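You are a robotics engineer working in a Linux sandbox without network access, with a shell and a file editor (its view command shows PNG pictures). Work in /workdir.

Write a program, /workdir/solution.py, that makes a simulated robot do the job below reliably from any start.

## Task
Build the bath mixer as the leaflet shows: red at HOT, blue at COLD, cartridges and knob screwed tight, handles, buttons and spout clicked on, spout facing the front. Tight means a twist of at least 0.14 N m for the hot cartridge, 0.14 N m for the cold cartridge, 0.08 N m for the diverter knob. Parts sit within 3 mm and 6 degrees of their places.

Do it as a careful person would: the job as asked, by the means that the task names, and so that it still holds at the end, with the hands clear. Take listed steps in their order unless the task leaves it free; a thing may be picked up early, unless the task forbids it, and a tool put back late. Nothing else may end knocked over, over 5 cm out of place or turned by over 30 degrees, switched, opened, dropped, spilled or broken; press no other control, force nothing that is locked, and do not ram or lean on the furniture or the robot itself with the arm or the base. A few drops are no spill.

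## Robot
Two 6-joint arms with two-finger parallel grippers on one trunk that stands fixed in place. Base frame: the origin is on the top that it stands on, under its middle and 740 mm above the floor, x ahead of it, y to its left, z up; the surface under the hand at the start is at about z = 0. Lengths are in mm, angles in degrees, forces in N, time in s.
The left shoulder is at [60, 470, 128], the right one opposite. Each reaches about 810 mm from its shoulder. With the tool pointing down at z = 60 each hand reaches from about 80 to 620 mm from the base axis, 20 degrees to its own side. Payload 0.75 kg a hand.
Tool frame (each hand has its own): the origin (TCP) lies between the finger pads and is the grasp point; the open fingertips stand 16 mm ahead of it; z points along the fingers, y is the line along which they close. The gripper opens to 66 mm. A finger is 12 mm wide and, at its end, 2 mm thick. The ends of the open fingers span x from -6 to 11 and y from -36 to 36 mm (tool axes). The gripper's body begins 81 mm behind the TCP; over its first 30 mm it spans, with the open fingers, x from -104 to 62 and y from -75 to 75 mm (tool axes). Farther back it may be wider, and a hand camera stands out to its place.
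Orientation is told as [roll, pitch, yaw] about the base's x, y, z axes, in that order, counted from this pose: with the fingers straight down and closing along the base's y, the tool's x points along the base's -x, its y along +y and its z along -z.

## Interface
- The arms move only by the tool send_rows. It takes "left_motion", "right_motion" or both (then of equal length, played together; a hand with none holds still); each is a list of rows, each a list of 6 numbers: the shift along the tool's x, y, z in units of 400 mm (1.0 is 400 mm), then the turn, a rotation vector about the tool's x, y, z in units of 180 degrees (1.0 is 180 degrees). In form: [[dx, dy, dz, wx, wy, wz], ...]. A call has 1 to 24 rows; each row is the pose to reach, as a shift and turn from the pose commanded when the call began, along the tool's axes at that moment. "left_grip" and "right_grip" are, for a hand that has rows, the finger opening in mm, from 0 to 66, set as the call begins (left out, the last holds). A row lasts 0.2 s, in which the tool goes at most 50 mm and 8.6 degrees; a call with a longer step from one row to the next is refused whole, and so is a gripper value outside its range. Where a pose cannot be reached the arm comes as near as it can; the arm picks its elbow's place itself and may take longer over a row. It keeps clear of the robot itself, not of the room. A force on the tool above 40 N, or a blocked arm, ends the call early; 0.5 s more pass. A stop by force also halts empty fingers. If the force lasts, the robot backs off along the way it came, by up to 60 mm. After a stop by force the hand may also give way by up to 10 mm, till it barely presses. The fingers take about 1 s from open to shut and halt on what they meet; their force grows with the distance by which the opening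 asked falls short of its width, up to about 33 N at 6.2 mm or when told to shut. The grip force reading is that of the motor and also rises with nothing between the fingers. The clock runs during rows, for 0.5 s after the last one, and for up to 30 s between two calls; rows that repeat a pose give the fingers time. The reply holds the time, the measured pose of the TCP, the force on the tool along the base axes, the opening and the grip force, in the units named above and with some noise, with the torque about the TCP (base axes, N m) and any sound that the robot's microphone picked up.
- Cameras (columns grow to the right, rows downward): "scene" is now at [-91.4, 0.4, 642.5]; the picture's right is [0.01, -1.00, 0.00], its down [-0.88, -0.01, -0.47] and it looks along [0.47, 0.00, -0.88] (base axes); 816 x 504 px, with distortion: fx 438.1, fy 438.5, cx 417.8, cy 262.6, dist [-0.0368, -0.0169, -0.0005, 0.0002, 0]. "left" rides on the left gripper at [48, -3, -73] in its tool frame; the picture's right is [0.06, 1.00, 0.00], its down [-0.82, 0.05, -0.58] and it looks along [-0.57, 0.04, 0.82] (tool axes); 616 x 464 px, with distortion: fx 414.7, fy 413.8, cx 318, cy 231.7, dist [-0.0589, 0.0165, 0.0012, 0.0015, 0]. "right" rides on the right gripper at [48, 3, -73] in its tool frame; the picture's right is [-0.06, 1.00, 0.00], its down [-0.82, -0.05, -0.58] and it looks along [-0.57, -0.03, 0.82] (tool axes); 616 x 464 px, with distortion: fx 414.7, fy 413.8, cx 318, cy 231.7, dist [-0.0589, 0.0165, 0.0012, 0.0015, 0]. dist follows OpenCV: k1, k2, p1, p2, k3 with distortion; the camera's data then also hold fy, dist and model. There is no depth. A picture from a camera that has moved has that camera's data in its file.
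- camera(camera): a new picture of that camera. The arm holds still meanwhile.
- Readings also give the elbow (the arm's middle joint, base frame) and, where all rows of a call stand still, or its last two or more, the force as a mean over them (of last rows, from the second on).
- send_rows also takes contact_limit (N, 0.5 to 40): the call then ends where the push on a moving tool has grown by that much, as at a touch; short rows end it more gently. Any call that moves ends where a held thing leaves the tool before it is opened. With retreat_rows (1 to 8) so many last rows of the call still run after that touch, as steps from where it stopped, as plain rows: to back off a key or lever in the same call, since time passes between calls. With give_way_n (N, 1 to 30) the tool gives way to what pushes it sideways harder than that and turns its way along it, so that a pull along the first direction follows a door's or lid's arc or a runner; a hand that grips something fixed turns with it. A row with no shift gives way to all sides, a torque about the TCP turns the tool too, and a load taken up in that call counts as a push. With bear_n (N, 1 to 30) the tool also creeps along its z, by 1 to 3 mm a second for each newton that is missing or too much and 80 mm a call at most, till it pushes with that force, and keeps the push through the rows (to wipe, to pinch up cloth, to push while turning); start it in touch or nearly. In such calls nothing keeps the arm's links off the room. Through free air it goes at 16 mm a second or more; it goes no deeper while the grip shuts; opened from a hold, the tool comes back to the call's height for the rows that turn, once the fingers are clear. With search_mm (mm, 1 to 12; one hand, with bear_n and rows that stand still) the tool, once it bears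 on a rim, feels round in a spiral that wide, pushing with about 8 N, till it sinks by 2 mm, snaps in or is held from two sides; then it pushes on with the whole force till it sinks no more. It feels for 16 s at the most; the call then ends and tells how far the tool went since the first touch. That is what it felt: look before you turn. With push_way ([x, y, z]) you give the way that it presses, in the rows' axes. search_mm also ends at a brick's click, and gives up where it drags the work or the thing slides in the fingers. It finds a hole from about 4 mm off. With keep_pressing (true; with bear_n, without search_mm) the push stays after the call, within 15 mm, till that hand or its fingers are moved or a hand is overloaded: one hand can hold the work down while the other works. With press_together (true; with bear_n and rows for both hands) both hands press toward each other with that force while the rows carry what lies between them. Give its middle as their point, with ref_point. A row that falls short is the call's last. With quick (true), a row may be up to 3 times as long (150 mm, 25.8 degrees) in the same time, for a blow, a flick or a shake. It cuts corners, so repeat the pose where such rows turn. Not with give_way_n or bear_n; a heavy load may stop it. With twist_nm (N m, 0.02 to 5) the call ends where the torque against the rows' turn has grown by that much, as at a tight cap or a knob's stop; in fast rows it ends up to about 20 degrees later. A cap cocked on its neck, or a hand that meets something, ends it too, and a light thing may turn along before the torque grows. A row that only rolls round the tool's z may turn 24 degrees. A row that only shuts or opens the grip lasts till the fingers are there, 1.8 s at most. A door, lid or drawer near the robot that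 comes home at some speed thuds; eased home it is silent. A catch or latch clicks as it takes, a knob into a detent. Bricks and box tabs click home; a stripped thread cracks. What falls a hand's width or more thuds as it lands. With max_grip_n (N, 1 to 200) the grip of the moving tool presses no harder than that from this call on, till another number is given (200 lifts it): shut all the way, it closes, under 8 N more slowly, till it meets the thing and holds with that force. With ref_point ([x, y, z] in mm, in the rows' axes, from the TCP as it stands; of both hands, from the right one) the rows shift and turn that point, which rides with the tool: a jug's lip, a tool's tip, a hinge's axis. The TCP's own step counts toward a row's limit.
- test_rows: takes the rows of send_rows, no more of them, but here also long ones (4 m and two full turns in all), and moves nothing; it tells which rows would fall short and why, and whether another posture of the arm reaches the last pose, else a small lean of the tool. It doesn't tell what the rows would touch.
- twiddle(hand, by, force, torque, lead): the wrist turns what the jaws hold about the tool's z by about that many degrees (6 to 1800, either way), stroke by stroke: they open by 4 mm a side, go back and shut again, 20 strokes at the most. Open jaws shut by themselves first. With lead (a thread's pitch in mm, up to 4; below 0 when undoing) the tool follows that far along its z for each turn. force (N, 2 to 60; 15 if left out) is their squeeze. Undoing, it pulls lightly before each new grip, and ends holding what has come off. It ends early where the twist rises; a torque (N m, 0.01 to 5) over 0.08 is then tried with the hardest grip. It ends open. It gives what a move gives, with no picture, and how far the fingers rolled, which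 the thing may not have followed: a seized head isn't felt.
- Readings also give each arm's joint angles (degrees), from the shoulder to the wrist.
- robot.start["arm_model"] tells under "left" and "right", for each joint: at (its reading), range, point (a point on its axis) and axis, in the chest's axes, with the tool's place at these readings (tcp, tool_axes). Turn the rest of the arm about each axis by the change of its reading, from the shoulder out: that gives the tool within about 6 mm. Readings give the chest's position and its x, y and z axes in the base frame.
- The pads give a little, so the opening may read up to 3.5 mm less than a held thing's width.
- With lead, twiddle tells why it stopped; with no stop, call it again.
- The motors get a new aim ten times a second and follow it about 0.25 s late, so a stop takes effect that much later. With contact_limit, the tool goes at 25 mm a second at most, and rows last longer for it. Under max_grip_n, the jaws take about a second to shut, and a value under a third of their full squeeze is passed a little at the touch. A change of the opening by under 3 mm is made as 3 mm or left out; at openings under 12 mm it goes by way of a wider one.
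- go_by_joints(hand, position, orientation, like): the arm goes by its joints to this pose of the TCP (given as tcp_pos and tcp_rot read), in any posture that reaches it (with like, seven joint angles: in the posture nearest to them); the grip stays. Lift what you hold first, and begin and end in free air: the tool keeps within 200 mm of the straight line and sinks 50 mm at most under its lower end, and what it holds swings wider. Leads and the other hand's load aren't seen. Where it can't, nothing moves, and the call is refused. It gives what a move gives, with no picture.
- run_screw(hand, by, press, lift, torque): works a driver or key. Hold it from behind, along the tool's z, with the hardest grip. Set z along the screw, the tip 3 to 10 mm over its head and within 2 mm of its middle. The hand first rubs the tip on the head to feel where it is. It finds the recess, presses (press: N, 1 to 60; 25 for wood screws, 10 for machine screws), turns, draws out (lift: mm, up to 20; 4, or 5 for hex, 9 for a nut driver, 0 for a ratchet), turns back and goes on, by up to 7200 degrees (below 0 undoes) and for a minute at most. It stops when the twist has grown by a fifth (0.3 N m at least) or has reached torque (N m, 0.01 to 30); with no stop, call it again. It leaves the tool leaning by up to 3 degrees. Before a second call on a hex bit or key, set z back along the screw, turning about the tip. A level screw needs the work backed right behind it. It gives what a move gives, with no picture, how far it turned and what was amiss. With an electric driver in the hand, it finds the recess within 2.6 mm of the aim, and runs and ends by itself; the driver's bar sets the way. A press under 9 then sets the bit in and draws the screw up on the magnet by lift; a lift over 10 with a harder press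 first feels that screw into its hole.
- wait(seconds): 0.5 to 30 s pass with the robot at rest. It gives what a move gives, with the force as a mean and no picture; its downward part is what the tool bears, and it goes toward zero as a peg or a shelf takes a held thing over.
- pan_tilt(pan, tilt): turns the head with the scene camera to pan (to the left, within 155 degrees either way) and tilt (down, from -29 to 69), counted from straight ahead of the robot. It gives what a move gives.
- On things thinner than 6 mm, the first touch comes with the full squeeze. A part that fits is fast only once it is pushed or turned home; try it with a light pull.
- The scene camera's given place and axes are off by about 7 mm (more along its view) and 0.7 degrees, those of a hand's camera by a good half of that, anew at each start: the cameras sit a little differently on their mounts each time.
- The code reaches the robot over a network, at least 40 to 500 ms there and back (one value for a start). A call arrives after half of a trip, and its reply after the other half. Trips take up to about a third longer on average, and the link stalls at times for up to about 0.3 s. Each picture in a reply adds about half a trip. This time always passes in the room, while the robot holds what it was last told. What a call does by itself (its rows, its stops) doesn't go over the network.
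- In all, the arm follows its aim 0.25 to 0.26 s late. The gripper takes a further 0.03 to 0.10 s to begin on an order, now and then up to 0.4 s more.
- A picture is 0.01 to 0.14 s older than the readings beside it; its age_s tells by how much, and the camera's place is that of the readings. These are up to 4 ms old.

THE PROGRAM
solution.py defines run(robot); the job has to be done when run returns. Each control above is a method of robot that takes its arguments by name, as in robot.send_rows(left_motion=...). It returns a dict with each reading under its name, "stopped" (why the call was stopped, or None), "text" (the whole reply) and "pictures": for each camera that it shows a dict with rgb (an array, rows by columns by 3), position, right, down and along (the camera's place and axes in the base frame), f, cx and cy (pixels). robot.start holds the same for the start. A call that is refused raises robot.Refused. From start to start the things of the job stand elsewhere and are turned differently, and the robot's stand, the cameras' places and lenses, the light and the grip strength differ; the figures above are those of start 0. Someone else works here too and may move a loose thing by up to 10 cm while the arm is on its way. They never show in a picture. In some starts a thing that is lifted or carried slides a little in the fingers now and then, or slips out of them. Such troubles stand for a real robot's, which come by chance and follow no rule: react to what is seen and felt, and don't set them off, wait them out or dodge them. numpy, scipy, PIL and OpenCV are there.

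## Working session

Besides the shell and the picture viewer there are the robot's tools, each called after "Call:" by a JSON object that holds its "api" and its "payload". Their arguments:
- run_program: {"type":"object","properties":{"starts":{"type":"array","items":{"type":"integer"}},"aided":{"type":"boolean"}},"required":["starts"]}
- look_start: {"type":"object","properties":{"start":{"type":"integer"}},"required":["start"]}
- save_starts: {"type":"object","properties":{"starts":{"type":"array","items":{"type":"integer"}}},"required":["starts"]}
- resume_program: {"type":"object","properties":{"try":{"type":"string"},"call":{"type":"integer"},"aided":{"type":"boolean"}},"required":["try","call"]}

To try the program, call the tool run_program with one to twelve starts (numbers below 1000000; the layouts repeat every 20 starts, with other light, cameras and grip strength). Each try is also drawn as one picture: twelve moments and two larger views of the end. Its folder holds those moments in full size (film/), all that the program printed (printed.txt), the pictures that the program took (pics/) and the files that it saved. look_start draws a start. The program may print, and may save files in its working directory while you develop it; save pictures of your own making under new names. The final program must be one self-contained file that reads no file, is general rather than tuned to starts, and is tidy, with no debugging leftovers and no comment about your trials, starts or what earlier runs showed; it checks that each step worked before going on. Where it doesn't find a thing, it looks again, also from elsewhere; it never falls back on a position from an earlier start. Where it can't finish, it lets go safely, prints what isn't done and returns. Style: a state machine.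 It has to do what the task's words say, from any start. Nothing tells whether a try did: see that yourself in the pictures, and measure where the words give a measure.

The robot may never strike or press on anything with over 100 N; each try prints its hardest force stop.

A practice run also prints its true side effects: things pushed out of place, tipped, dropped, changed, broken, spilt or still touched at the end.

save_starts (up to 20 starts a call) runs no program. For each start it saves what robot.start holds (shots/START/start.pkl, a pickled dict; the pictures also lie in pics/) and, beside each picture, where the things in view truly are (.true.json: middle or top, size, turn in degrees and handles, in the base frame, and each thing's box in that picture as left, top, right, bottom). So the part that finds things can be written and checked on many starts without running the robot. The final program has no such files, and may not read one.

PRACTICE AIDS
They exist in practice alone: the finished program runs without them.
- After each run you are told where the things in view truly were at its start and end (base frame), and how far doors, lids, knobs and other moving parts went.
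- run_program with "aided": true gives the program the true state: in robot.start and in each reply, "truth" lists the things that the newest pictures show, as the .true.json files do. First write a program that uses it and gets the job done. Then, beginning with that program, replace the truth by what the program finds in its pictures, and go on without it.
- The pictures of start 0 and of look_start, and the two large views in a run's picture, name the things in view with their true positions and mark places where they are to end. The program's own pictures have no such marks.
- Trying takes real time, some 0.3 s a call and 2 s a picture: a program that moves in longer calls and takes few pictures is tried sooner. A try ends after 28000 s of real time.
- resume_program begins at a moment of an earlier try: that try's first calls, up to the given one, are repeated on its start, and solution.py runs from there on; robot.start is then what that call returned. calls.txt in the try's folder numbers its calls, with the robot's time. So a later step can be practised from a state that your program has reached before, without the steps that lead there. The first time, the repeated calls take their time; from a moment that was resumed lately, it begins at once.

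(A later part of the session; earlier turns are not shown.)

View /workdir/pics/a.png

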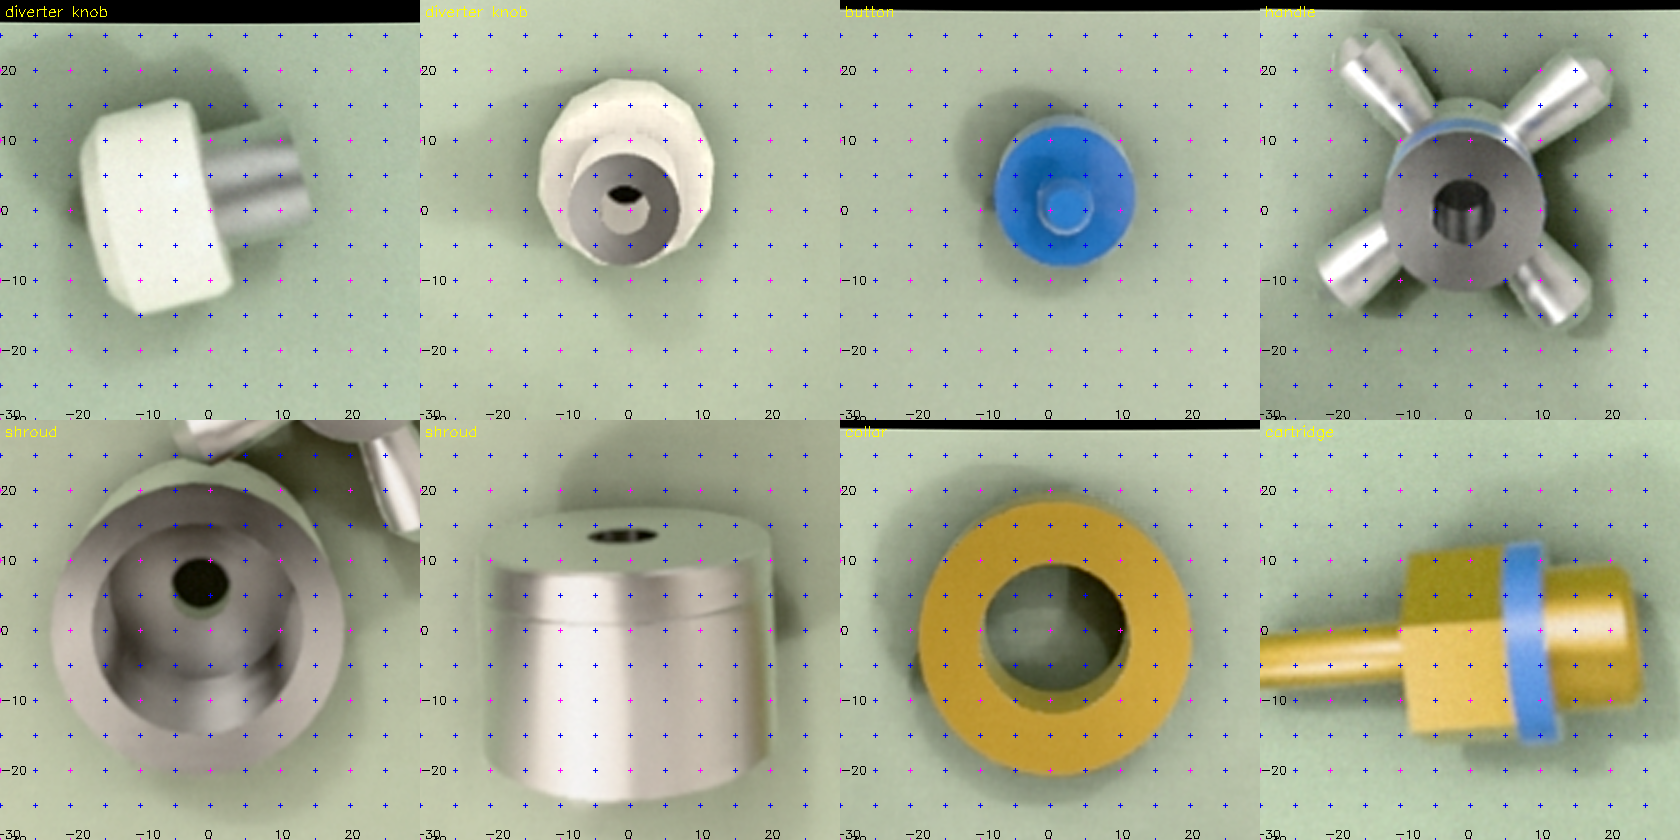

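```bash
cd /workdir/dev; wc -l src/*; cat src/00_head* src/10_geometry* src/20_vision*
```

```text
    13 src/00_head.py
   215 src/10_geometry.py
   257 src/20_vision.py
    63 src/30_body.py
   143 src/35_parts.py
    69 src/36_finding.py
   329 src/40_arm.py
   132 src/50_table.py
    34 src/55_steps.py
   223 src/60_planning.py
   597 src/70_job.py
  2075 total
"""Builds the bath mixer of the leaflet with two soft arms and three cameras.

Lengths are in mm and angles in degrees. Things are found by fitting their outlines to the edges
in a picture. The mixer body is the gauge for everything else: it corrects the head camera and
calibrates both arms. The job itself is the state machine in class Job, at the end.
"""
from dataclasses import dataclass, field
from enum import Enum, auto
from functools import cached_property

import cv2
import numpy as np
from scipy.optimize import least_squares
# ---------------------------------------------------------------- geometry

X, Y, Z = np.eye(3)
DOWN = np.diag([-1.0, 1.0, -1.0])


def norm(v):
    return float(np.linalg.norm(v))


def unit(v):
    return np.asarray(v, float) / (norm(v) + 1e-12)


def wrap(angle, period=360.0):
    return (angle + period / 2) % period - period / 2


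def heading(v):
    return float(np.degrees(np.arctan2(v[1], v[0])))


def angle_between(a, b):
    return float(np.degrees(np.arccos(np.clip(unit(a) @ unit(b), -1, 1))))


def rotation(vector):
    """The matrix of a rotation vector."""
    return cv2.Rodrigues(np.radians(np.asarray(vector, float)))[0]


def rotation_vector(matrix):
    skew = np.array([matrix[2, 1] - matrix[1, 2], matrix[0, 2] - matrix[2, 0],
                     matrix[1, 0] - matrix[0, 1]]) / 2
    cosine = (np.trace(matrix) - 1) / 2
    if cosine < -0.99:
        return np.degrees(cv2.Rodrigues(matrix)[0].ravel())
    return unit(skew) * np.degrees(np.arctan2(norm(skew), cosine))


def turn_onto(a, b):
    """The smallest rotation that takes direction a to direction b."""
    return rotation(unit(np.cross(a, b)) * angle_between(a, b))


def orthonormal(matrix):
    u, _, vt = np.linalg.svd(np.asarray(matrix, float))
    return u @ vt


class Pose:
    """A position p and axes R (columns)."""

    def __init__(self, p=(0, 0, 0), R=np.eye(3)):
        self.p = np.array(p, float)
        self.R = np.array(R, float)

    @staticmethod
    def upright(p, yaw=0.0):
        return Pose(p, rotation(yaw * Z))

    def __matmul__(self, other):
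        return Pose(self.p + self.R @ other.p, self.R @ other.R)

    def __call__(self, points):
        return np.asarray(points, float) @ self.R.T + self.p

    def inv(self):
        return Pose(-self.R.T @ self.p, self.R.T)

    def shifted(self, by):
        return Pose(self.p + by, self.R)

    def turned(self, R, about):
        return Pose(about + R @ (self.p - about), R @ self.R)

    def toward(self, other, share):
        turn = rotation_vector(other.R @ self.R.T)
        return Pose(self.p + share * (other.p - self.p), rotation(share * turn) @ self.R)

    @property
    def yaw(self):
        return heading(self.R[:, 0])

    @property
    def tilt(self):
        return angle_between(self.R[:, 2], Z)


@dataclass
class Rod:
    """A solid cylinder from a to b."""
    a: np.ndarray
    b: np.ndarray
    r: float

    def __post_init__(self):
        self.a, self.b = np.array(self.a, float), np.array(self.b, float)
        self.length = norm(self.b - self.a)
        self.axis = (self.b - self.a) / self.length
        self.middle, self.bound = (self.a + self.b) / 2, np.hypot(self.length / 2, self.r)

    @staticmethod
    def post(r, z0, z1, x=0.0, y=0.0):
        return Rod([x, y, z0], [x, y, z1], r)

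    def at(self, pose):
        return Rod(pose(self.a), pose(self.b), self.r)

    def skin(self, spacing=12.0):
        """Points on its surface."""
        ring = corners(4 * int(2 * self.r / spacing + 1.5), self.r, 0) @ turn_onto(Z, self.axis + 1e-6 * X).T
        return np.vstack([at + ring for at in np.linspace(self.a, self.b, int(self.length / spacing) + 2)])

    def distance(self, points):
        along = (points - self.a) @ self.axis
        off = np.linalg.norm(points - self.a - along[:, None] * self.axis, axis=1) - self.r
        out = np.abs(along - self.length / 2) - self.length / 2
        return np.hypot(np.maximum(off, 0), np.maximum(out, 0)) + np.minimum(np.maximum(off, out), 0)

    def hides(self, points, eye):
        """Which of the points lie behind the rod, seen from the eye."""
        sight = eye - points
        sight /= np.linalg.norm(sight, axis=1)[:, None]
        height, climb = (points - self.a) @ self.axis, sight @ self.axis
        start = points - self.a - height[:, None] * self.axis
        across = sight - climb[:, None] * self.axis
        a, b = (across ** 2).sum(1) + 1e-12, (start * across).sum(1)
        root = np.sqrt(np.maximum(b * b - a * ((start ** 2).sum(1) - self.r ** 2), 0))
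        climb = np.where(np.abs(climb) < 1e-9, 1e-9, climb)
        ends = np.sort([-height / climb, (self.length - height) / climb], axis=0)
        enter = np.maximum(np.maximum((-b - root) / a, ends[0]), 0)
        return np.minimum((-b + root) / a, ends[1]) - enter > 1.5


@dataclass
class Box:
    """A solid box with its middle at pose."""
    pose: Pose
    half: tuple

    def __post_init__(self):
        self.middle, self.bound = self.pose.p, norm(self.half)

    def at(self, pose):
        return Box(pose @ self.pose, self.half)

    def skin(self, spacing=16.0):
        """Points on its surface."""
        steps = [np.linspace(-1, 1, int(2 * half / spacing) + 2) for half in self.half]
        grid = np.stack(np.meshgrid(*steps), -1).reshape(-1, 3)
        return self.pose(grid[np.abs(grid).max(1) == 1] * self.half)

    def distance(self, points):
        out = np.abs((points - self.pose.p) @ self.pose.R) - self.half
        return np.linalg.norm(np.maximum(out, 0), axis=1) + np.minimum(out.max(1), 0)

    def hides(self, points, eye):
        start = (points - self.pose.p) @ self.pose.R
        sight = (eye - points) @ self.pose.R
        sight /= np.linalg.norm(sight, axis=1)[:, None]
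        sight = np.where(np.abs(sight) < 1e-9, 1e-9, sight)
        ends = np.sort([(-start - self.half) / sight, (self.half - start) / sight], axis=0)
        return ends[1].min(1) - np.maximum(ends[0].max(1), 0) > 1.5


def gaps(points, solids, far=40.0):
    """The distance from the points to each solid, up to far."""
    low, high = points.min(0), points.max(0)
    middles = np.array([solid.middle for solid in solids]).reshape(-1, 3)
    near = np.linalg.norm(middles - middles.clip(low, high), axis=1) - [solid.bound for solid in solids] < far
    return np.array([min(solid.distance(points).min(), far) if close else far for solid, close in zip(solids, near)])


# A curve is an array with a point and its tangent in each row.

def circle(r, z, count=40, x=0.0, y=0.0):
    a = (np.arange(count) + 0.5) * 2 * np.pi / count
    return np.c_[x + r * np.cos(a), y + r * np.sin(a), z + 0 * a, -np.sin(a), np.cos(a), 0 * a]


def line(a, b, count=10, trim=0.08):
    a, b = np.array(a, float), np.array(b, float)
    share = np.linspace(trim, 1 - trim, count)[:, None]
    return np.c_[a + share * (b - a), np.tile(unit(b - a), (count, 1))]


def polygon(points, count=8, trim=0.12):
    return np.vstack([line(a, b, count, trim) for a, b in zip(points, np.roll(points, -1, 0))])


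def corners(count, r, z, turn=0.0):
    a = np.radians(turn + np.arange(count) * 360 / count)
    return np.c_[r * np.cos(a), r * np.sin(a), z + 0 * a]


def flanks(rod, eye, count=6, end_r=None):
    """The two lines that bound a rod (with end_r, a cone) for the eye."""
    to_eye = eye - rod.a
    to_eye = to_eye - rod.axis * (to_eye @ rod.axis)
    near = min(rod.r / (norm(to_eye) + 1e-9), 0.99)
    side = np.cross(rod.axis, unit(to_eye)) * np.sqrt(1 - near * near)
    spokes = [near * unit(to_eye) + sign * side for sign in (1, -1)]
    return np.vstack([line(rod.a + rod.r * s, rod.b + (end_r or rod.r) * s, count, 0.12) for s in spokes])


def placed(curve, pose):
    return np.c_[pose(curve[:, :3]), curve[:, 3:] @ pose.R.T]


def seen_past(curve, solids, eye):
    """The part of a curve that the solids do not hide."""
    for solid in solids:
        curve = curve[~solid.hides(curve[:, :3], eye)]
    return curve
# ---------------------------------------------------------------- pictures and outline fitting

DIRECTIONS = 12
PAD = 200       # blurred edge maps have this border, so that outlines may slide out of the picture


def ramp(values, low, high):
    return np.clip((values - low) / (high - low), 0, 1)


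def table_colour(rgb):
    """The colour of the green table top in a picture that shows a fair part of it."""
    pixels = rgb.reshape(-1, 3)[::7] + 1.0
    pixels = pixels[pixels[:, 1] > 45]
    red, blue = np.log(pixels[:, [0, 2]] / pixels[:, 1:2]).T
    plain = (red < 0.15) & (np.abs(blue + 0.2) < 0.45)
    pixels, tint = pixels[plain], (red + blue)[plain]
    level = np.percentile(tint, 15)
    for _ in range(4):
        level = np.median(tint[np.abs(tint - level) < 0.07])
    return np.median(pixels[np.abs(tint - level) < 0.07], axis=0)


class View:
    """A picture with the pose of its camera (x right, y down, z along)."""

    def __init__(self, picture, table=None):
        self.rgb = np.asarray(picture["rgb"])
        self.height, self.width = self.rgb.shape[:2]
        self.smooth = cv2.GaussianBlur(self.rgb.astype(np.float32), (0, 0), 0.8)
        axes = np.array([picture["right"], picture["down"], picture["along"]], float).T
        self.pose = Pose(picture["position"], orthonormal(axes))
        self.focal = np.array([picture["f"], picture.get("fy", picture["f"])], float)
        self.centre = np.array([picture["cx"], picture["cy"]], float) - 0.5
        self.dist = np.array(picture.get("dist", np.zeros(5)), float)
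        self.clear = np.ones((self.height, self.width), bool)
        self.table = table_colour(self.smooth) if table is None else table
        self.screens = []       # what stands between the camera and the table
        self._paints, self._energy = None, {}

    @property
    def eye(self):
        return self.pose.p

    def project(self, points):
        local = (np.asarray(points, float) - self.pose.p) @ self.pose.R
        depth = np.maximum(local[..., 2], 1.0)
        x, y = np.clip(local[..., 0] / depth, -1.6, 1.6), np.clip(local[..., 1] / depth, -1.6, 1.6)
        r2 = np.minimum(x * x + y * y, 2.0)
        k1, k2, p1, p2, k3 = self.dist
        radial = 1 + r2 * (k1 + r2 * (k2 + r2 * k3))
        bent = [x * radial + 2 * p1 * x * y + p2 * (r2 + 2 * x * x),
                y * radial + p1 * (r2 + 2 * y * y) + 2 * p2 * x * y]
        return np.stack(bent, -1) * self.focal + self.centre

    def rays(self, pixels):
        flat = (np.array(pixels, float).reshape(-1, 1, 2) - self.centre) / self.focal
        if not len(flat):
            return np.zeros((0, 3))
        flat = cv2.undistortPoints(flat, np.eye(3), self.dist).reshape(-1, 2)
        return np.c_[flat, np.ones(len(flat))] @ self.pose.R.T

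    def on_level(self, pixels, z):
        """Where the rays of these pixels meet the level z."""
        rays = self.rays(pixels)
        return self.eye + rays * ((z - self.eye[2]) / np.minimum(rays[:, 2], -1e-3))[:, None]

    def scale(self, point):
        """Pixels to a mm at that point."""
        return self.focal[0] / max((point - self.eye) @ self.pose.R[:, 2], 20.0)

    def shows(self, pixels, margin=3):
        inside = ((pixels > margin) & (pixels < np.array([self.width, self.height]) - 1 - margin)).all(1)
        column, row = np.round(pixels[inside]).astype(int).T
        inside[inside] = self.clear[row, column]
        return inside

    def paints(self):
        """For each paint a map, from 0 to 1, of how well the pixels match it."""
        if self._paints is None:
            ratio = np.log((self.smooth + 8) / (self.table + 8)).astype(np.float32)
            light, red, blue = ratio[..., 1], ratio[..., 0] - ratio[..., 1], ratio[..., 2] - ratio[..., 1]
            lit = ramp(ratio.max(2), -1.5, -1.0)
            plain = ramp(np.hypot(red - 0.1, blue - 0.1), 0.16, 0.09)
            self._paints = {
                "table": ramp(np.hypot(red, 0.7 * blue + 0.01), 0.1, 0.05) * lit,
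                "black": ramp(ratio.max(2), -0.8, -1.3),
                "chrome": plain * ramp(red + blue, 0.04, 0.13) * ramp(light, -1.7, -1.2),
                "white": plain * ramp(red + blue, 0.04, 0.12) * ramp(light, -0.1, 0.2),
                "brass": ramp(blue, -0.35, -0.6) * ramp(red, 0.1, 0.2) * ramp(red, 0.85, 0.65) * lit,
                "wood": ramp(np.hypot(red - 0.32, 0.6 * (blue + 0.22)), 0.2, 0.12) * lit,
                "red": ramp(red + 0.35 * np.minimum(blue, 0), 0.35, 0.6) * lit,
                "blue": ramp(blue - red, 0.2, 0.45) * ramp(blue, 0.1, 0.25) * ramp(ratio[..., 2], -1.6, -1.1)}
            self._paints["coloured"] = np.maximum(self._paints["red"], self._paints["blue"])
        return self._paints

    def match(self, paint, points):
        """How well those of the points that are in view match a paint."""
        pixels = self.project(points).reshape(-1, 2)
        column, row = np.round(pixels[self.shows(pixels, 1)]).astype(int).T
        return self.paints()[paint][row, column]

    def sample(self, paint, points):
        """A paint's map at a two-way array of points; 0 out of view."""
        pixels = self.project(points).astype(np.float32)
        return cv2.remap(self.paints()[paint], pixels, None, cv2.INTER_LINEAR)

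    def peaks(self, paint, blur):
        """The pixels where a paint is denser than around them, best first."""
        cover = self.paints()[paint] * self.clear
        density = cv2.GaussianBlur(cover, (0, 0), blur) - cv2.GaussianBlur(cover, (0, 0), 3 * blur)
        rows, columns = np.nonzero((density >= cv2.dilate(density, np.ones((2 * int(blur) + 3,) * 2)))
                                   & (density > 0.07))
        return np.c_[columns, rows][np.argsort(-density[rows, columns])]

    def extent(self, paint, pixel):
        """About how many pixels wide the patch of a paint is that a pixel lies in."""
        painted = self.paints()[paint] * self.clear > 0.6
        _, labels, sizes, _ = cv2.connectedComponentsWithStats(painted.astype(np.uint8))
        label = labels[int(pixel[1]), int(pixel[0])]
        return np.sqrt(sizes[label, cv2.CC_STAT_AREA]) if label else 0.0

    def patches(self, paint, least=4):
        """The middle pixels of the patches of a paint."""
        _, _, sizes, middles = cv2.connectedComponentsWithStats((self.paints()[paint] > 0.5).astype(np.uint8))
        return middles[1:][sizes[1:, cv2.CC_STAT_AREA] >= least]

    def trace(self, curve):
        """The pixels of a curve and its normals there."""
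        pixels = self.project(curve[:, :3])
        along = self.project(curve[:, :3] + 0.1 * curve[:, 3:]) - pixels
        along /= np.linalg.norm(along, axis=1)[:, None] + 1e-12
        return pixels, np.c_[along[:, 1], -along[:, 0]]

    def energy(self, blur=0.0):
        """For each direction a map, from 0 to 1, of how clearly an edge runs across it."""
        if blur not in self._energy and blur:
            self._energy[blur] = [np.pad(cv2.GaussianBlur(m, (0, 0), blur), PAD) for m in self.energy()]
        elif blur not in self._energy:
            gx, gy = cv2.Sobel(self.smooth, -1, 1, 0) / 8, cv2.Sobel(self.smooth, -1, 0, 1) / 8
            xx, xy, yy = [cv2.transform(m, np.ones((1, 3)) / 3) for m in (gx * gx, gx * gy, gy * gy)]
            maps = []
            for a in np.arange(DIRECTIONS) * np.pi / DIRECTIONS:
                c, s = float(np.cos(a)), float(np.sin(a))
                across = np.maximum(xx * c * c + 2 * xy * c * s + yy * s * s, 0)
                edge = np.maximum(np.sqrt(across) - 2 * np.sqrt(np.maximum(xx + yy - across, 0)) - 0.5, 0)
                maps.append(edge / (edge + 3) * self.clear)
            self._energy[blur] = maps
        return self._energy[blur]

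    def nearest_edges(self, pixels, normals, reach):
        """The offset along each normal to the likeliest edge within reach, and its strength."""
        steps = np.arange(-reach - 1, reach + 1.01, 0.5)
        along = np.c_[-normals[:, 1], normals[:, 0]]
        profile = 0
        for aside in (-1, 0, 1):
            at = (pixels + aside * along)[:, None] + steps[None, :, None] * normals[:, None]
            profile = profile + cv2.remap(self.smooth, at.astype(np.float32), None, cv2.INTER_CUBIC,
                                          borderMode=cv2.BORDER_REPLICATE) / 3
        slope = np.sqrt(((profile[:, 2:] - profile[:, :-2]) ** 2).mean(2))
        before, here, after = slope[:, :-2], slope[:, 1:-1], slope[:, 2:]
        steps = steps[2:-2]
        peaks = here * ((here >= before) & (here > after))
        merit = peaks / (peaks + 4) * np.exp(-0.5 * (steps / (0.7 * reach)) ** 2)
        best = np.arange(len(pixels)), merit.argmax(1)
        bend = np.minimum(before[best] - 2 * here[best] + after[best], -1e-6)
        return steps[best[1]] + np.clip(0.25 * (before[best] - after[best]) / bend, -0.5, 0.5), peaks[best]


@dataclass
class Fit:
    """A fitted pose, the share of the outline that lies on edges, and how firm the fit is."""
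    pose: Pose
    support: float = 0.0
    count: int = 0
    information: np.ndarray = None


def direction_bins(normals):
    return np.round(np.arctan2(normals[:, 1], normals[:, 0]) * DIRECTIONS / np.pi).astype(int) % DIRECTIONS


def outline_at(view, outline, pose, screens=()):
    return seen_past(placed(outline(pose.inv()(view.eye)), pose), screens, view.eye)


def search(view, outline, guesses, reach, screens=(), blur=1.5, keep=1, level=False):
    """Slides each guessed pose up to reach pixels over the picture; gives the best poses.

    They keep their distance from the camera or, with level, their height.
    """
    reach = min(int(reach), PAD // 2)
    size, maps = 2 * reach + 1, view.energy(blur)
    offsets = np.arange(-reach, reach + 1) / (reach + 1e-9)
    favour = 1 - 0.08 * (offsets[:, None] ** 2 + offsets[None] ** 2)
    found = []
    for guess in guesses:
        curve = outline_at(view, outline, guess, screens)
        pixels, normals = view.trace(curve)
        near = ((pixels > -reach) & (pixels < np.array([view.width, view.height]) - 1 + reach)).all(1)
        if near.sum() < 8:
            continue
        score = np.zeros((size, size), np.float32)
        for (u, v), k in zip(np.round(pixels[near]).astype(int) + PAD - reach, direction_bins(normals[near])):
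            score += maps[k][v:v + size, u:u + size]
        score *= favour / len(curve)
        middle = curve[near, :3].mean(0)
        depth = (middle - view.eye) @ view.pose.R[:, 2]
        for _ in range(keep):
            v, u = np.unravel_index(score.argmax(), score.shape)
            pixel = view.project(middle) + [u - reach, v - reach]
            there = view.on_level(pixel, middle[2])[0] if level else view.eye + view.rays(pixel)[0] * depth
            found.append((float(score[v, u]), guess.shifted(there - middle)))
            score[max(v - 8, 0):v + 9, max(u - 8, 0):u + 9] = 0
    return [pose for _, pose in sorted(found, key=lambda item: -item[0])[:keep]]


def refine(view, outline, pose, shift, turn, screens=(), reaches=(5, 3, 2), prior=None, pivot=None):
    """Pulls an outline onto the nearest edges.

    shift and turn tell how far the pose may be off the prior, along and about the axes of the
    view's frame; it turns about the pivot.
    """
    prior = prior or pose
    anchor = np.zeros(3) if pivot is None else prior.inv()(pivot)
    stiffness = 1 / np.r_[np.broadcast_to(shift, 3), np.broadcast_to(turn, 3)].clip(1e-3) ** 2
    fit = Fit(pose)
    for reach in reaches:
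        curve = outline_at(view, outline, pose, screens)
        pixels, normals = view.trace(curve)
        shown = view.shows(pixels)
        if shown.sum() < 8:
            return Fit(pose)
        points, pixels, normals = pose.inv()(curve[shown, :3]), pixels[shown], normals[shown]
        offsets, strength = view.nearest_edges(pixels, normals, reach)
        edges = pixels + offsets[:, None] * normals
        for _ in range(3):
            world, centre = pose(points), pose(anchor)
            now = view.project(world)
            miss = ((now - edges) * normals).sum(1)
            slope = np.stack([((view.project(world + 0.01 * axis) - now) * normals).sum(1) / 0.01
                              for axis in (X, Y, Z)], 1)
            jacobian = np.c_[slope, np.radians(np.cross(world - centre, slope))]
            weight = (strength > 2) * strength / (strength + 3) / (1 + (miss / (reach / 4)) ** 2)
            information = jacobian.T @ (jacobian * weight[:, None])
            drift = np.r_[centre - prior(anchor), rotation_vector(pose.R @ prior.R.T)]
            step = -np.linalg.solve(information + np.diag(stiffness),
                                    jacobian.T @ (miss * weight) + stiffness * drift)
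            pose = pose.turned(rotation(step[3:]), centre).shifted(step[:3])
        column, row = np.round(edges).astype(int).clip(0, [view.width - 1, view.height - 1]).T
        clarity = np.array([view.energy()[k][v, u] for k, v, u in zip(direction_bins(normals), row, column)])
        fit = Fit(pose, float(np.mean((np.abs(miss) < 1.0) & (clarity > 0.25))), len(miss), information)
    return fit


def nearer_and_farther(view, poses, depths):
    return [pose.shifted(unit(pose.p - view.eye) * depth) for pose in poses for depth in depths]
```

```bash
cd /workdir/dev; cat src/35_parts* src/36_finding* src/50_table*
```

```text
# ---------------------------------------------------------------- the loose things
# A thing's frame lies at the foot of its axis, with z up as it is mounted.

RED, BLUE = 1, -1


@dataclass(eq=False)
class Shape:
    """What a thing looks like and how it is held."""
    name: str
    height: float
    radius: float
    solids: list
    edges: list                 # curves that are fixed on it
    rounds: list                # rods, with their end radius, whose flanks show
    paints: dict                # for each of its paints, points that have it
    marked: np.ndarray = None   # points that are red or blue
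    period: float = 0.0         # turned by this angle it looks the same; 0 if it is round
    width: float = 0.0          # between the jaws
    tips: float = 0.0           # how high on it the fingertips are
    seat: float = 3.4           # where along the tool's x its axis lies
    jaws: float = 0.0           # the tool's yaw on it, give or take the period
    crown: tuple = ()           # the opening and the height at which fingertips can push it down
    fallen: tuple = ()          # rotation vectors that tip it into the other ways it can lie

    def outline(self, eye):
        curves = self.edges + [flanks(rod, eye, max(2, int(rod.length / 4)), end_r) for rod, end_r in self.rounds]
        return seen_past(np.vstack(curves), self.solids, eye)

    def at(self, pose):
        return [solid.at(pose) for solid in self.solids]

    @cached_property
    def hull(self):
        return np.vstack([solid.skin() for solid in self.solids])

    @cached_property
    def span(self):
        return float(np.ptp(self.hull, axis=0).max())

    def resting(self, R, level=0.0):
        """Its pose over the origin when it lies on that level with these axes."""
        return Pose(Z * (level - (self.hull @ R.T)[:, 2].min()), R)


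def spokes(points):
    return [(Rod(a * [0.42, 0.42, 1], a, 3.6), 5.25) for a in points]


def bend(x, z, r, start):
    a = np.radians(start + np.linspace(0, 90, 5))
    return np.c_[x + r * np.cos(a), 0 * a, z + r * np.sin(a)]


def slab(name, length, width, height, posts=(), holes=()):
    """A wooden block."""
    top = np.array([[1, 1, 0], [-1, 1, 0], [-1, -1, 0], [1, -1, 0]]) * [length / 2, width / 2, 0] + height * Z
    solid = Box(Pose(height / 2 * Z), (length / 2 - 0.8, width / 2 - 0.8, height / 2 - 0.8))
    margins = [[x, y, height] for x in np.linspace(-0.42, 0.42, 7) * length for y in (-0.36 * width, 0.36 * width)]
    edges = [polygon(top, 14), polygon(top * [1, 1, 0], 10)] + list(holes)
    edges += [circle(post.r, post.b[2], 12, *post.b[:2]) for post in posts]
    return Shape(name, height, length / 2, [solid, *posts], edges, [(post, None) for post in posts],
                 {"wood": np.array(margins)}, period=360 if posts else 180)


SEAT = Shape("valve seat", 12, 10, [Rod.post(9.65, 0, 12)],
             [circle(9.75, 12, 32), circle(9.75, 0.4, 32), circle(4.9, 12, 16)], [(Rod.post(9.75, 0, 12), None)],
             {"black": corners(8, 6, 8)}, width=19.5, tips=6, fallen=(90 * Y,))
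SHROUD = Shape("shroud", 28, 21, [Rod.post(20.4, 0, 28)],
               [circle(20.7, 28, 48), circle(5.1, 28, 20), circle(21, 0.5, 24), circle(21, 22.1, 24)],
               [(Rod.post(21, 0, 28), None)],
               {"chrome": np.vstack([corners(8, 11, 28), corners(12, 17, 28)])}, width=42, tips=12,
               crown=(22, 28), fallen=(90 * Y, 180 * Y))
COLLAR = Shape("collar", 11, 19.5, [Rod(a, a + 11 * Z, 4.2) for a in corners(20, 15, 0)],
               [circle(19.3, 10.5, 48), circle(19.5, 0.3, 32), circle(12.1, 11, 24), circle(10.6, 9.5, 24)], [],
               {"brass": corners(12, 15.5, 9)}, width=39, tips=4)
KNOB = Shape("diverter knob", 29, 14, [Rod.post(13.1, 18, 29), Rod.post(7, 0, 18)],
             [polygon(corners(12, 13.75, 29), 3, 0.2), polygon(corners(12, 13.75, 18), 3, 0.2)], [],
             {"white": np.vstack([corners(4, 3, 26), corners(8, 9, 26)])},
             period=30, width=27, tips=17, seat=0, jaws=15, fallen=(68 * Y, 90 * Y, 180 * Y))
CARTRIDGE = Shape("cartridge", 58, 14,
                  [Rod.post(11.9, 17, 31), Rod.post(3.9, 31, 57), Rod.post(13.1, 12, 17), Rod.post(9.7, 0, 12)],
                  [polygon(corners(6, 13.85, 31, 30), 7), polygon(corners(6, 13.85, 17.1, 30), 4),
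                   circle(13.25, 12, 32), circle(2.8, 58, 8)]
                  + [line(a, a + 14 * Z, 2, 0.3) for a in corners(6, 13.85, 17, 30)], [(Rod.post(4, 31, 56), None)],
                  {"brass": np.vstack([corners(8, 8, 27), [[0, 0, 38], [0, 0, 48]]])}, corners(24, 13.3, 14),
                  period=60, width=24, tips=21, seat=0, jaws=30, fallen=(90 * Y,))
HANDLE = Shape("handle", 27, 29,
               [Rod.post(10.8, 0, 27)] + [Rod(s.a, s.b * [1.1, 1.1, 1], 3.6) for s, _ in spokes(corners(4, 26, 19.6))],
               [circle(10.9, 27, 40), circle(5.5, 27, 20), circle(11.5, 1.3, 24), circle(11.5, 8, 24)]
               + [line(a - b, a + b, 3, 0) for a, b in zip(corners(4, 28.6, 20.5), corners(4, 1.3, 0, 90))],
               spokes(corners(4, 26, 19.6)),
               {"chrome": np.vstack([corners(4, r, 22) for r in (15, 19, 23)] + [corners(4, 8.3, 27, 45)])},
               corners(24, 11.5, 4.5), period=90, width=22, tips=12, seat=3.9, jaws=45, crown=(13, 27))
BUTTON = Shape("button", 17, 10.5, [Rod.post(10, 7, 16), Rod.post(4.5, 0, 7)],
               [circle(10.5, 15.5, 32), circle(9, 17, 16), circle(10.5, 7, 32)], [(Rod.post(10.5, 7, 15.5), None)],
               {"coloured": np.vstack([corners(3, 2, 14), corners(6, 6, 14)])}, corners(6, 5, 14),
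               width=21, tips=9, crown=(6, 17))

PIPE = np.vstack([[0, 0, 34.5], bend(-26.3, 70.7, 26.6, 0), bend(-70.8, 82.8, 14.4, 90), [-85, 0, 67]])
SPOUT = Shape("spout", 108, 30,
              [Rod(a, b, 10.3) for a, b in zip(PIPE, PIPE[1:])] + [Rod.post(14.5, 22, 30.5), Rod.post(9.4, 0, 35)],
              [circle(15, 22, 32), circle(15, 30.5, 32), circle(11.2, 34.6, 24), circle(11, 67, 24, -85),
               circle(10.1, 6.2, 24), circle(10.1, 8.8, 24)],
              [(Rod(a, b, 11), None) for a, b in zip(PIPE, PIPE[1:])] + [(Rod.post(9.8, 2, 22), None)],
              {"chrome": np.vstack([PIPE[1:9], line(*PIPE[0:2], 4)[:, :3], line(*PIPE[5:7], 4)[:, :3]]),
               "brass": np.vstack([corners(3, 3, z) for z in (2, 12, 16)])},
              period=360, width=22, tips=40, jaws=180, crown=(24, 33), fallen=(92 * X, -92 * X))

CARTRIDGE_BLOCK = slab("cartridge block", 200, 60, 18)
SPOUT_BLOCK = slab("spout block", 130, 70, 27, [Rod.post(9, 27, 72, -46)], [circle(10.5, 27, 32, 42)])
NESTS = {CARTRIDGE_BLOCK: {CARTRIDGE: 6, BUTTON: 11}, SPOUT_BLOCK: {SPOUT: 5}}     # how high parts stand in them
SPOUT_NEST = Pose([42, 0, 5])
STOCK = {CARTRIDGE_BLOCK: 1, SPOUT_BLOCK: 1, SPOUT: 1, CARTRIDGE: 2, BUTTON: 2, COLLAR: 1, KNOB: 1,
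         SEAT: 2, SHROUD: 2, HANDLE: 2}


@dataclass(eq=False)
class Thing:
    shape: Shape
    pose: Pose
    score: float = 0.0          # how well it matched the picture, from 0 to 1
    support: float = 0.0        # the share of its outline that lay on edges
    redness: float = 0.0        # above 0 if it looks marked red, below if blue
    colour: int = 0             # RED or BLUE once a hand camera has seen the mark
    moves: int = 0              # how often it has been set down on the way

    def note_colour(self, redness):
        self.redness = redness
        if abs(redness) > 0.1:
            self.colour = RED if redness > 0 else BLUE

    @property
    def evidence(self):
        return self.support + min(abs(self.redness), 0.3) / 2

    @property
    def solids(self):
        return self.shape.at(self.pose)

    @property
    def middle(self):
        return self.pose((self.shape.hull.min(0) + self.shape.hull.max(0)) / 2)
# ---------------------------------------------------------------- finding things in a picture

def judged(view, shape, fit, screens=()):
    """The thing that a fit stands for, scored by its edges and by those paints that can be seen."""
    matches = [view.match(paint, seen_past(fit.pose(points), screens, view.eye))
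               for paint, points in shape.paints.items()]
    shares = [match.mean() for match in matches if len(match) > 2]
    shown = min(1.0, fit.count / len(outline_at(view, shape.outline, fit.pose)) / 0.55)
    thing = Thing(shape, fit.pose, shown * fit.support * float(np.mean(shares or [0])), shown * fit.support)
    if shape.marked is not None:
        marks = fit.pose(shape.marked)
        thing.redness = float(np.sum(view.match("red", marks) - view.match("blue", marks))) / len(marks)
    return thing


def fit_thing(view, shape, guesses, reach, screens=(), shift=(6, 6, 2), turn=(0.7, 0.7, 8), level=True, keep=3):
    """The best fit of a thing within reach, in mm, of the guessed poses."""
    pixels = max(reach * view.scale(guesses[0].p), 3)
    fits = [refine(view, shape.outline, guess, shift, turn, screens, (4, 3, 2))
            for guess in search(view, shape.outline, guesses, pixels, screens, keep=keep, level=level)]
    return max((judged(view, shape, fit, screens) for fit in fits), default=Thing(shape, guesses[0]),
               key=lambda thing: thing.score + thing.evidence)


def spot(view, shape, paint, lies, levels, screens, most=10):
    """Fits of a shape wherever one of its paints shows.

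    lies are the axes that it may have, apart from its yaw. levels gives, for points, the level
    that it would rest on there, or nan where it cannot be.
    """
    core, size = shape.paints[paint].mean(0), np.ptp(shape.paints[paint], axis=0).max() / 2
    pixels = view.peaks(paint, 0.55 * min(size, 25) * view.scale(view.on_level(view.centre, 0)[0]))
    points = view.on_level(pixels, shape.resting(lies[0])(core)[2])
    seeds = np.c_[points + levels(points)[:, None] * Z, pixels, levels(points)]
    seeds = seen_past(seeds[np.isfinite(seeds[:, 5])], screens, view.eye)
    yaw_step = min(15, 350 / np.linalg.norm(shape.hull - core, axis=1).max())
    found = []
    while len(seeds) and len(found) < most:
        guesses = []
        for R in lies:
            for yaw in np.arange(0, (shape.period if abs(R[2, 2]) > 0.99 else 360) or 1, yaw_step):
                pose = shape.resting(rotation(yaw * Z) @ R, seeds[0, 5])
                guesses.append(pose.shifted(view.on_level(seeds[0, 3:5], pose(core)[2])[0] - pose(core)))
        found.append(fit_thing(view, shape, guesses, 5 + 0.6 * size, screens))
        if view.extent(paint, seeds[0, 3:5]) > 2.5 * shape.span * view.scale(seeds[0, :3]):
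            found[-1].score /= 2        # likely the corner of something large of the same paint
        seeds = seeds[np.linalg.norm(seeds[:, :3] - seeds[0, :3], axis=1) > 6 + size / 2]
    return found


def leaflet_solids(pose):
    board = Pose([67, 0, 132.5], rotation(26.8 * Y))
    return [Box(board, (3, 210, 149)).at(pose), Box(Pose([140, 0, 80]), (53, 210, 80)).at(pose)]


def find_leaflet(view):
    """The middle of the leaflet's lower edge: white above it, the table in front and beside it."""
    board = np.array([[0.5 * z, y, z] for z in (5, 14) for y in np.linspace(-200, 200, 9)]
                     + [[0.5 * z, y, z] for z in (30, 50) for y in (-200, 200)])
    around = np.array([[x, y, 0] for x in (-8, -20) for y in np.linspace(-200, 200, 9)]
                      + [[x, y, 0] for x in (0, -10) for y in (-225, 225)])
    places = np.mgrid[300:800:6, -500:500:8, 0:1].reshape(3, -1).T
    best = 0.6, None
    for yaw in range(-30, 31, 3):
        score = sum(view.sample(paint, places[:, None] + Pose.upright([0, 0, 0], yaw)(points)).mean(1)
                    for paint, points in (("white", board), ("table", around))) / 2
        if score.max() > best[0]:
            best = score.max(), Pose.upright(places[score.argmax()], yaw)
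    return best[1]
# ---------------------------------------------------------------- what is known of the table

TOP = Box(Pose([300, 0, -50]), (1000, 1000, 50))
POLE = [Rod.post(58, 0, 60), Rod([0, 0, 0], [-130, 0, 620], 36)]
LEAST_SCORE = 0.3


class Table:
    """The body with what is mounted on it, the loose things, and what stands in the way."""

    def __init__(self, shoulders):
        self.fixtures = POLE + [Rod.post(r, 0, top, *shoulder[:2]) for shoulder in shoulders
                                for r, top in ((105, 22), (64, 85), (52, 165))]
        self.leaflet = []
        self.body = Pose()
        self.mounted = {}           # by step, with poses in the body's frame
        self.loose = []
        self.carried = []
        self.refuted = []           # sightings that a closer look did not bear out
        self.spilt = False          # a part has fallen; it may lie anywhere and any way up

    def assembly(self):
        solids = [PLATE] + BODY_SOLIDS + [solid for thing in self.mounted.values() for solid in thing.solids]
        return [solid.at(self.body) for solid in solids]

    def assembly_outline(self, eye):
        things = list(self.mounted.values())
        curves = [seen_past(body_outline(eye), [solid for thing in things for solid in thing.solids], eye)]
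        for thing in things:
            others = BODY_SOLIDS + [solid for other in things if other is not thing for solid in other.solids]
            curves.append(seen_past(placed(thing.shape.outline(thing.pose.inv()(eye)), thing.pose), others, eye))
        return np.vstack(curves)

    def solids(self, without=None):
        return ([TOP] + self.fixtures + self.leaflet + self.assembly()
                + [solid for thing in self.loose if thing is not without for solid in thing.solids])

    def all_of(self, *shapes):
        return [thing for thing in self.loose if thing.shape in shapes]

    def drop(self, thing):
        self.loose = [other for other in self.loose if other is not thing]

    def missing(self, shape):
        known = self.loose + self.carried + list(self.mounted.values())
        return STOCK[shape] - sum(thing.shape is shape for thing in known)

    def levels(self, shape, points):
        """The level that a shape would rest on at these points; nan where it cannot be."""
        points = points * [1, 1, 0] + 5 * Z
        levels = np.where((points[:, 0] > -60) & (points[:, 0] < 720) & (np.abs(points[:, 1]) < 600), 0.0, np.nan)
        for solid in self.fixtures + self.leaflet:
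            levels[solid.distance(points) < 2] = np.nan
        levels[PLATE.at(self.body).distance(points) < 0] = PLATE_TOP if self.spilt else np.nan
        for block in self.all_of(*NESTS):
            levels[block.solids[0].distance(points) < 0] = NESTS[block.shape].get(shape, np.nan)
        return levels

    def sight(self, view, shape, fallen=False):
        """All that might be a thing of this shape in the picture."""
        screens = self.fixtures + self.leaflet + self.assembly() + view.screens
        if shape not in NESTS:
            screens = screens + [block.solids[0] for block in self.all_of(*NESTS)]
        if shape is SPOUT and not fallen:
            nests = [block.pose @ Pose.upright([0, 0, 0], end) @ SPOUT_NEST
                     for block in self.all_of(SPOUT_BLOCK) for end in (0, 180)]
            return [fit_thing(view, shape, [nest], 14, screens, turn=(1, 1, 4)) for nest in nests]
        lies = [rotation(vector) for vector in shape.fallen] if fallen else [np.eye(3)]
        return [thing for paint in shape.paints if lies
                for thing in spot(view, shape, paint, lies, lambda points: self.levels(shape, points), screens)]

    def admit(self, sighted):
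        """Takes the best of the sighted things into the stock, as far as they are missing."""
        for thing in sorted(sighted, key=lambda thing: -thing.score):
            others = self.assembly()[1:] + self.fixtures + [
                solid for other in self.loose for solid in other.solids
                if thing.pose.tilt > 10 or thing.shape not in NESTS.get(other.shape, ())]
            refuted = any(old.shape is thing.shape and norm(old.middle - thing.middle) < 12 for old in self.refuted)
            if (thing.score > LEAST_SCORE and self.missing(thing.shape) > 0 and not refuted
                    and np.all(gaps(thing.pose(thing.shape.hull), others) > -4)):
                self.loose.append(thing)

    def survey(self, view, shapes=tuple(STOCK)):
        """Adds the missing things that the picture shows: blocks first, upright before fallen."""
        parts = [shape for shape in shapes if shape not in NESTS]
        rounds = [(parts, [False, True])] if self.spilt else [(parts, [False]), (parts, [True])]
        for kinds, ways in [(NESTS, [False])] + rounds:
            self.admit([thing for shape in kinds if self.missing(shape) > 0
                        for fallen in ways for thing in self.sight(view, shape, fallen)])

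    def confirm(self, view):
        """Forgets the things whose places the picture shows to be empty."""
        for thing in list(self.loose):
            screens = self.solids(thing)[1:] + view.screens
            whole = outline_at(view, thing.shape.outline, thing.pose)
            shown = view.shows(view.project(seen_past(whole, screens, view.eye)[:, :3]))
            if shown.sum() > 0.7 * len(whole) and fit_thing(view, thing.shape, [thing.pose], 8, screens).score < 0.2:
                self.drop(thing)

    def nest_of(self, spout):
        """The block that the spout stands in, if any; that tells at which end the block has its hole."""
        for block in self.all_of(SPOUT_BLOCK):
            for pose in (block.pose, block.pose @ Pose.upright([0, 0, 0], 180)):
                if norm(pose(SPOUT_NEST.p) - spout.pose.p) < 25 and spout.pose.tilt < 10:
                    block.pose = pose
                    return block
        return None

    def update(self, view, thing, reach, least=0.45):
        """Finds a thing within reach of its place in a hand's picture. Tells whether it is there."""
        shape, pose = thing.shape, thing.pose
        span = 4 if reach < 10 else 10 if shape.period in (0, 90, 180, 360) else shape.period / 2
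        count = round(span / min(8, 300 / shape.span)) if shape.period or pose.tilt > 20 else 0
        turns = [rotation(k * span / max(count, 1) * Z) for k in range(-count, count + 1)]
        block = self.nest_of(thing) if shape is SPOUT else None
        if block and self.update(view, block, reach + 6, 0.3):
            # The block shows better where the spout stands than the spout itself, which may lean in it.
            foot = Pose.upright(block.pose(SPOUT_NEST.p), pose.yaw)
            guesses, reach, slack = [foot.turned(turn, foot.p) for turn in turns], 2, ((0.7, 0.7, 0.5), (2, 2, 6))
        else:
            guesses = [pose.turned(turn, thing.middle).shifted(up * Z) for turn in turns for up in (-3, 0, 3)]
            slack = ((6, 6, 3),)
        nested = NESTS.get(shape, ())
        screens = self.assembly() + view.screens + [solid for other in self.loose if other is not thing
                                                    and other.shape not in nested for solid in other.solids]
        seen = fit_thing(view, shape, guesses, reach, screens, *slack, keep=5)
        #D dev('seen', seen.pose.p - pose.p, wrap(seen.pose.yaw - pose.yaw), seen.support, seen.score, seen.redness)
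        if seen.support < least or seen.score < 0.4 * least:
            return False
        thing.pose = Pose.upright(seen.pose.p, seen.pose.yaw) if pose.tilt < 10 and not block else seen.pose
        thing.note_colour(seen.redness)
        return True
```

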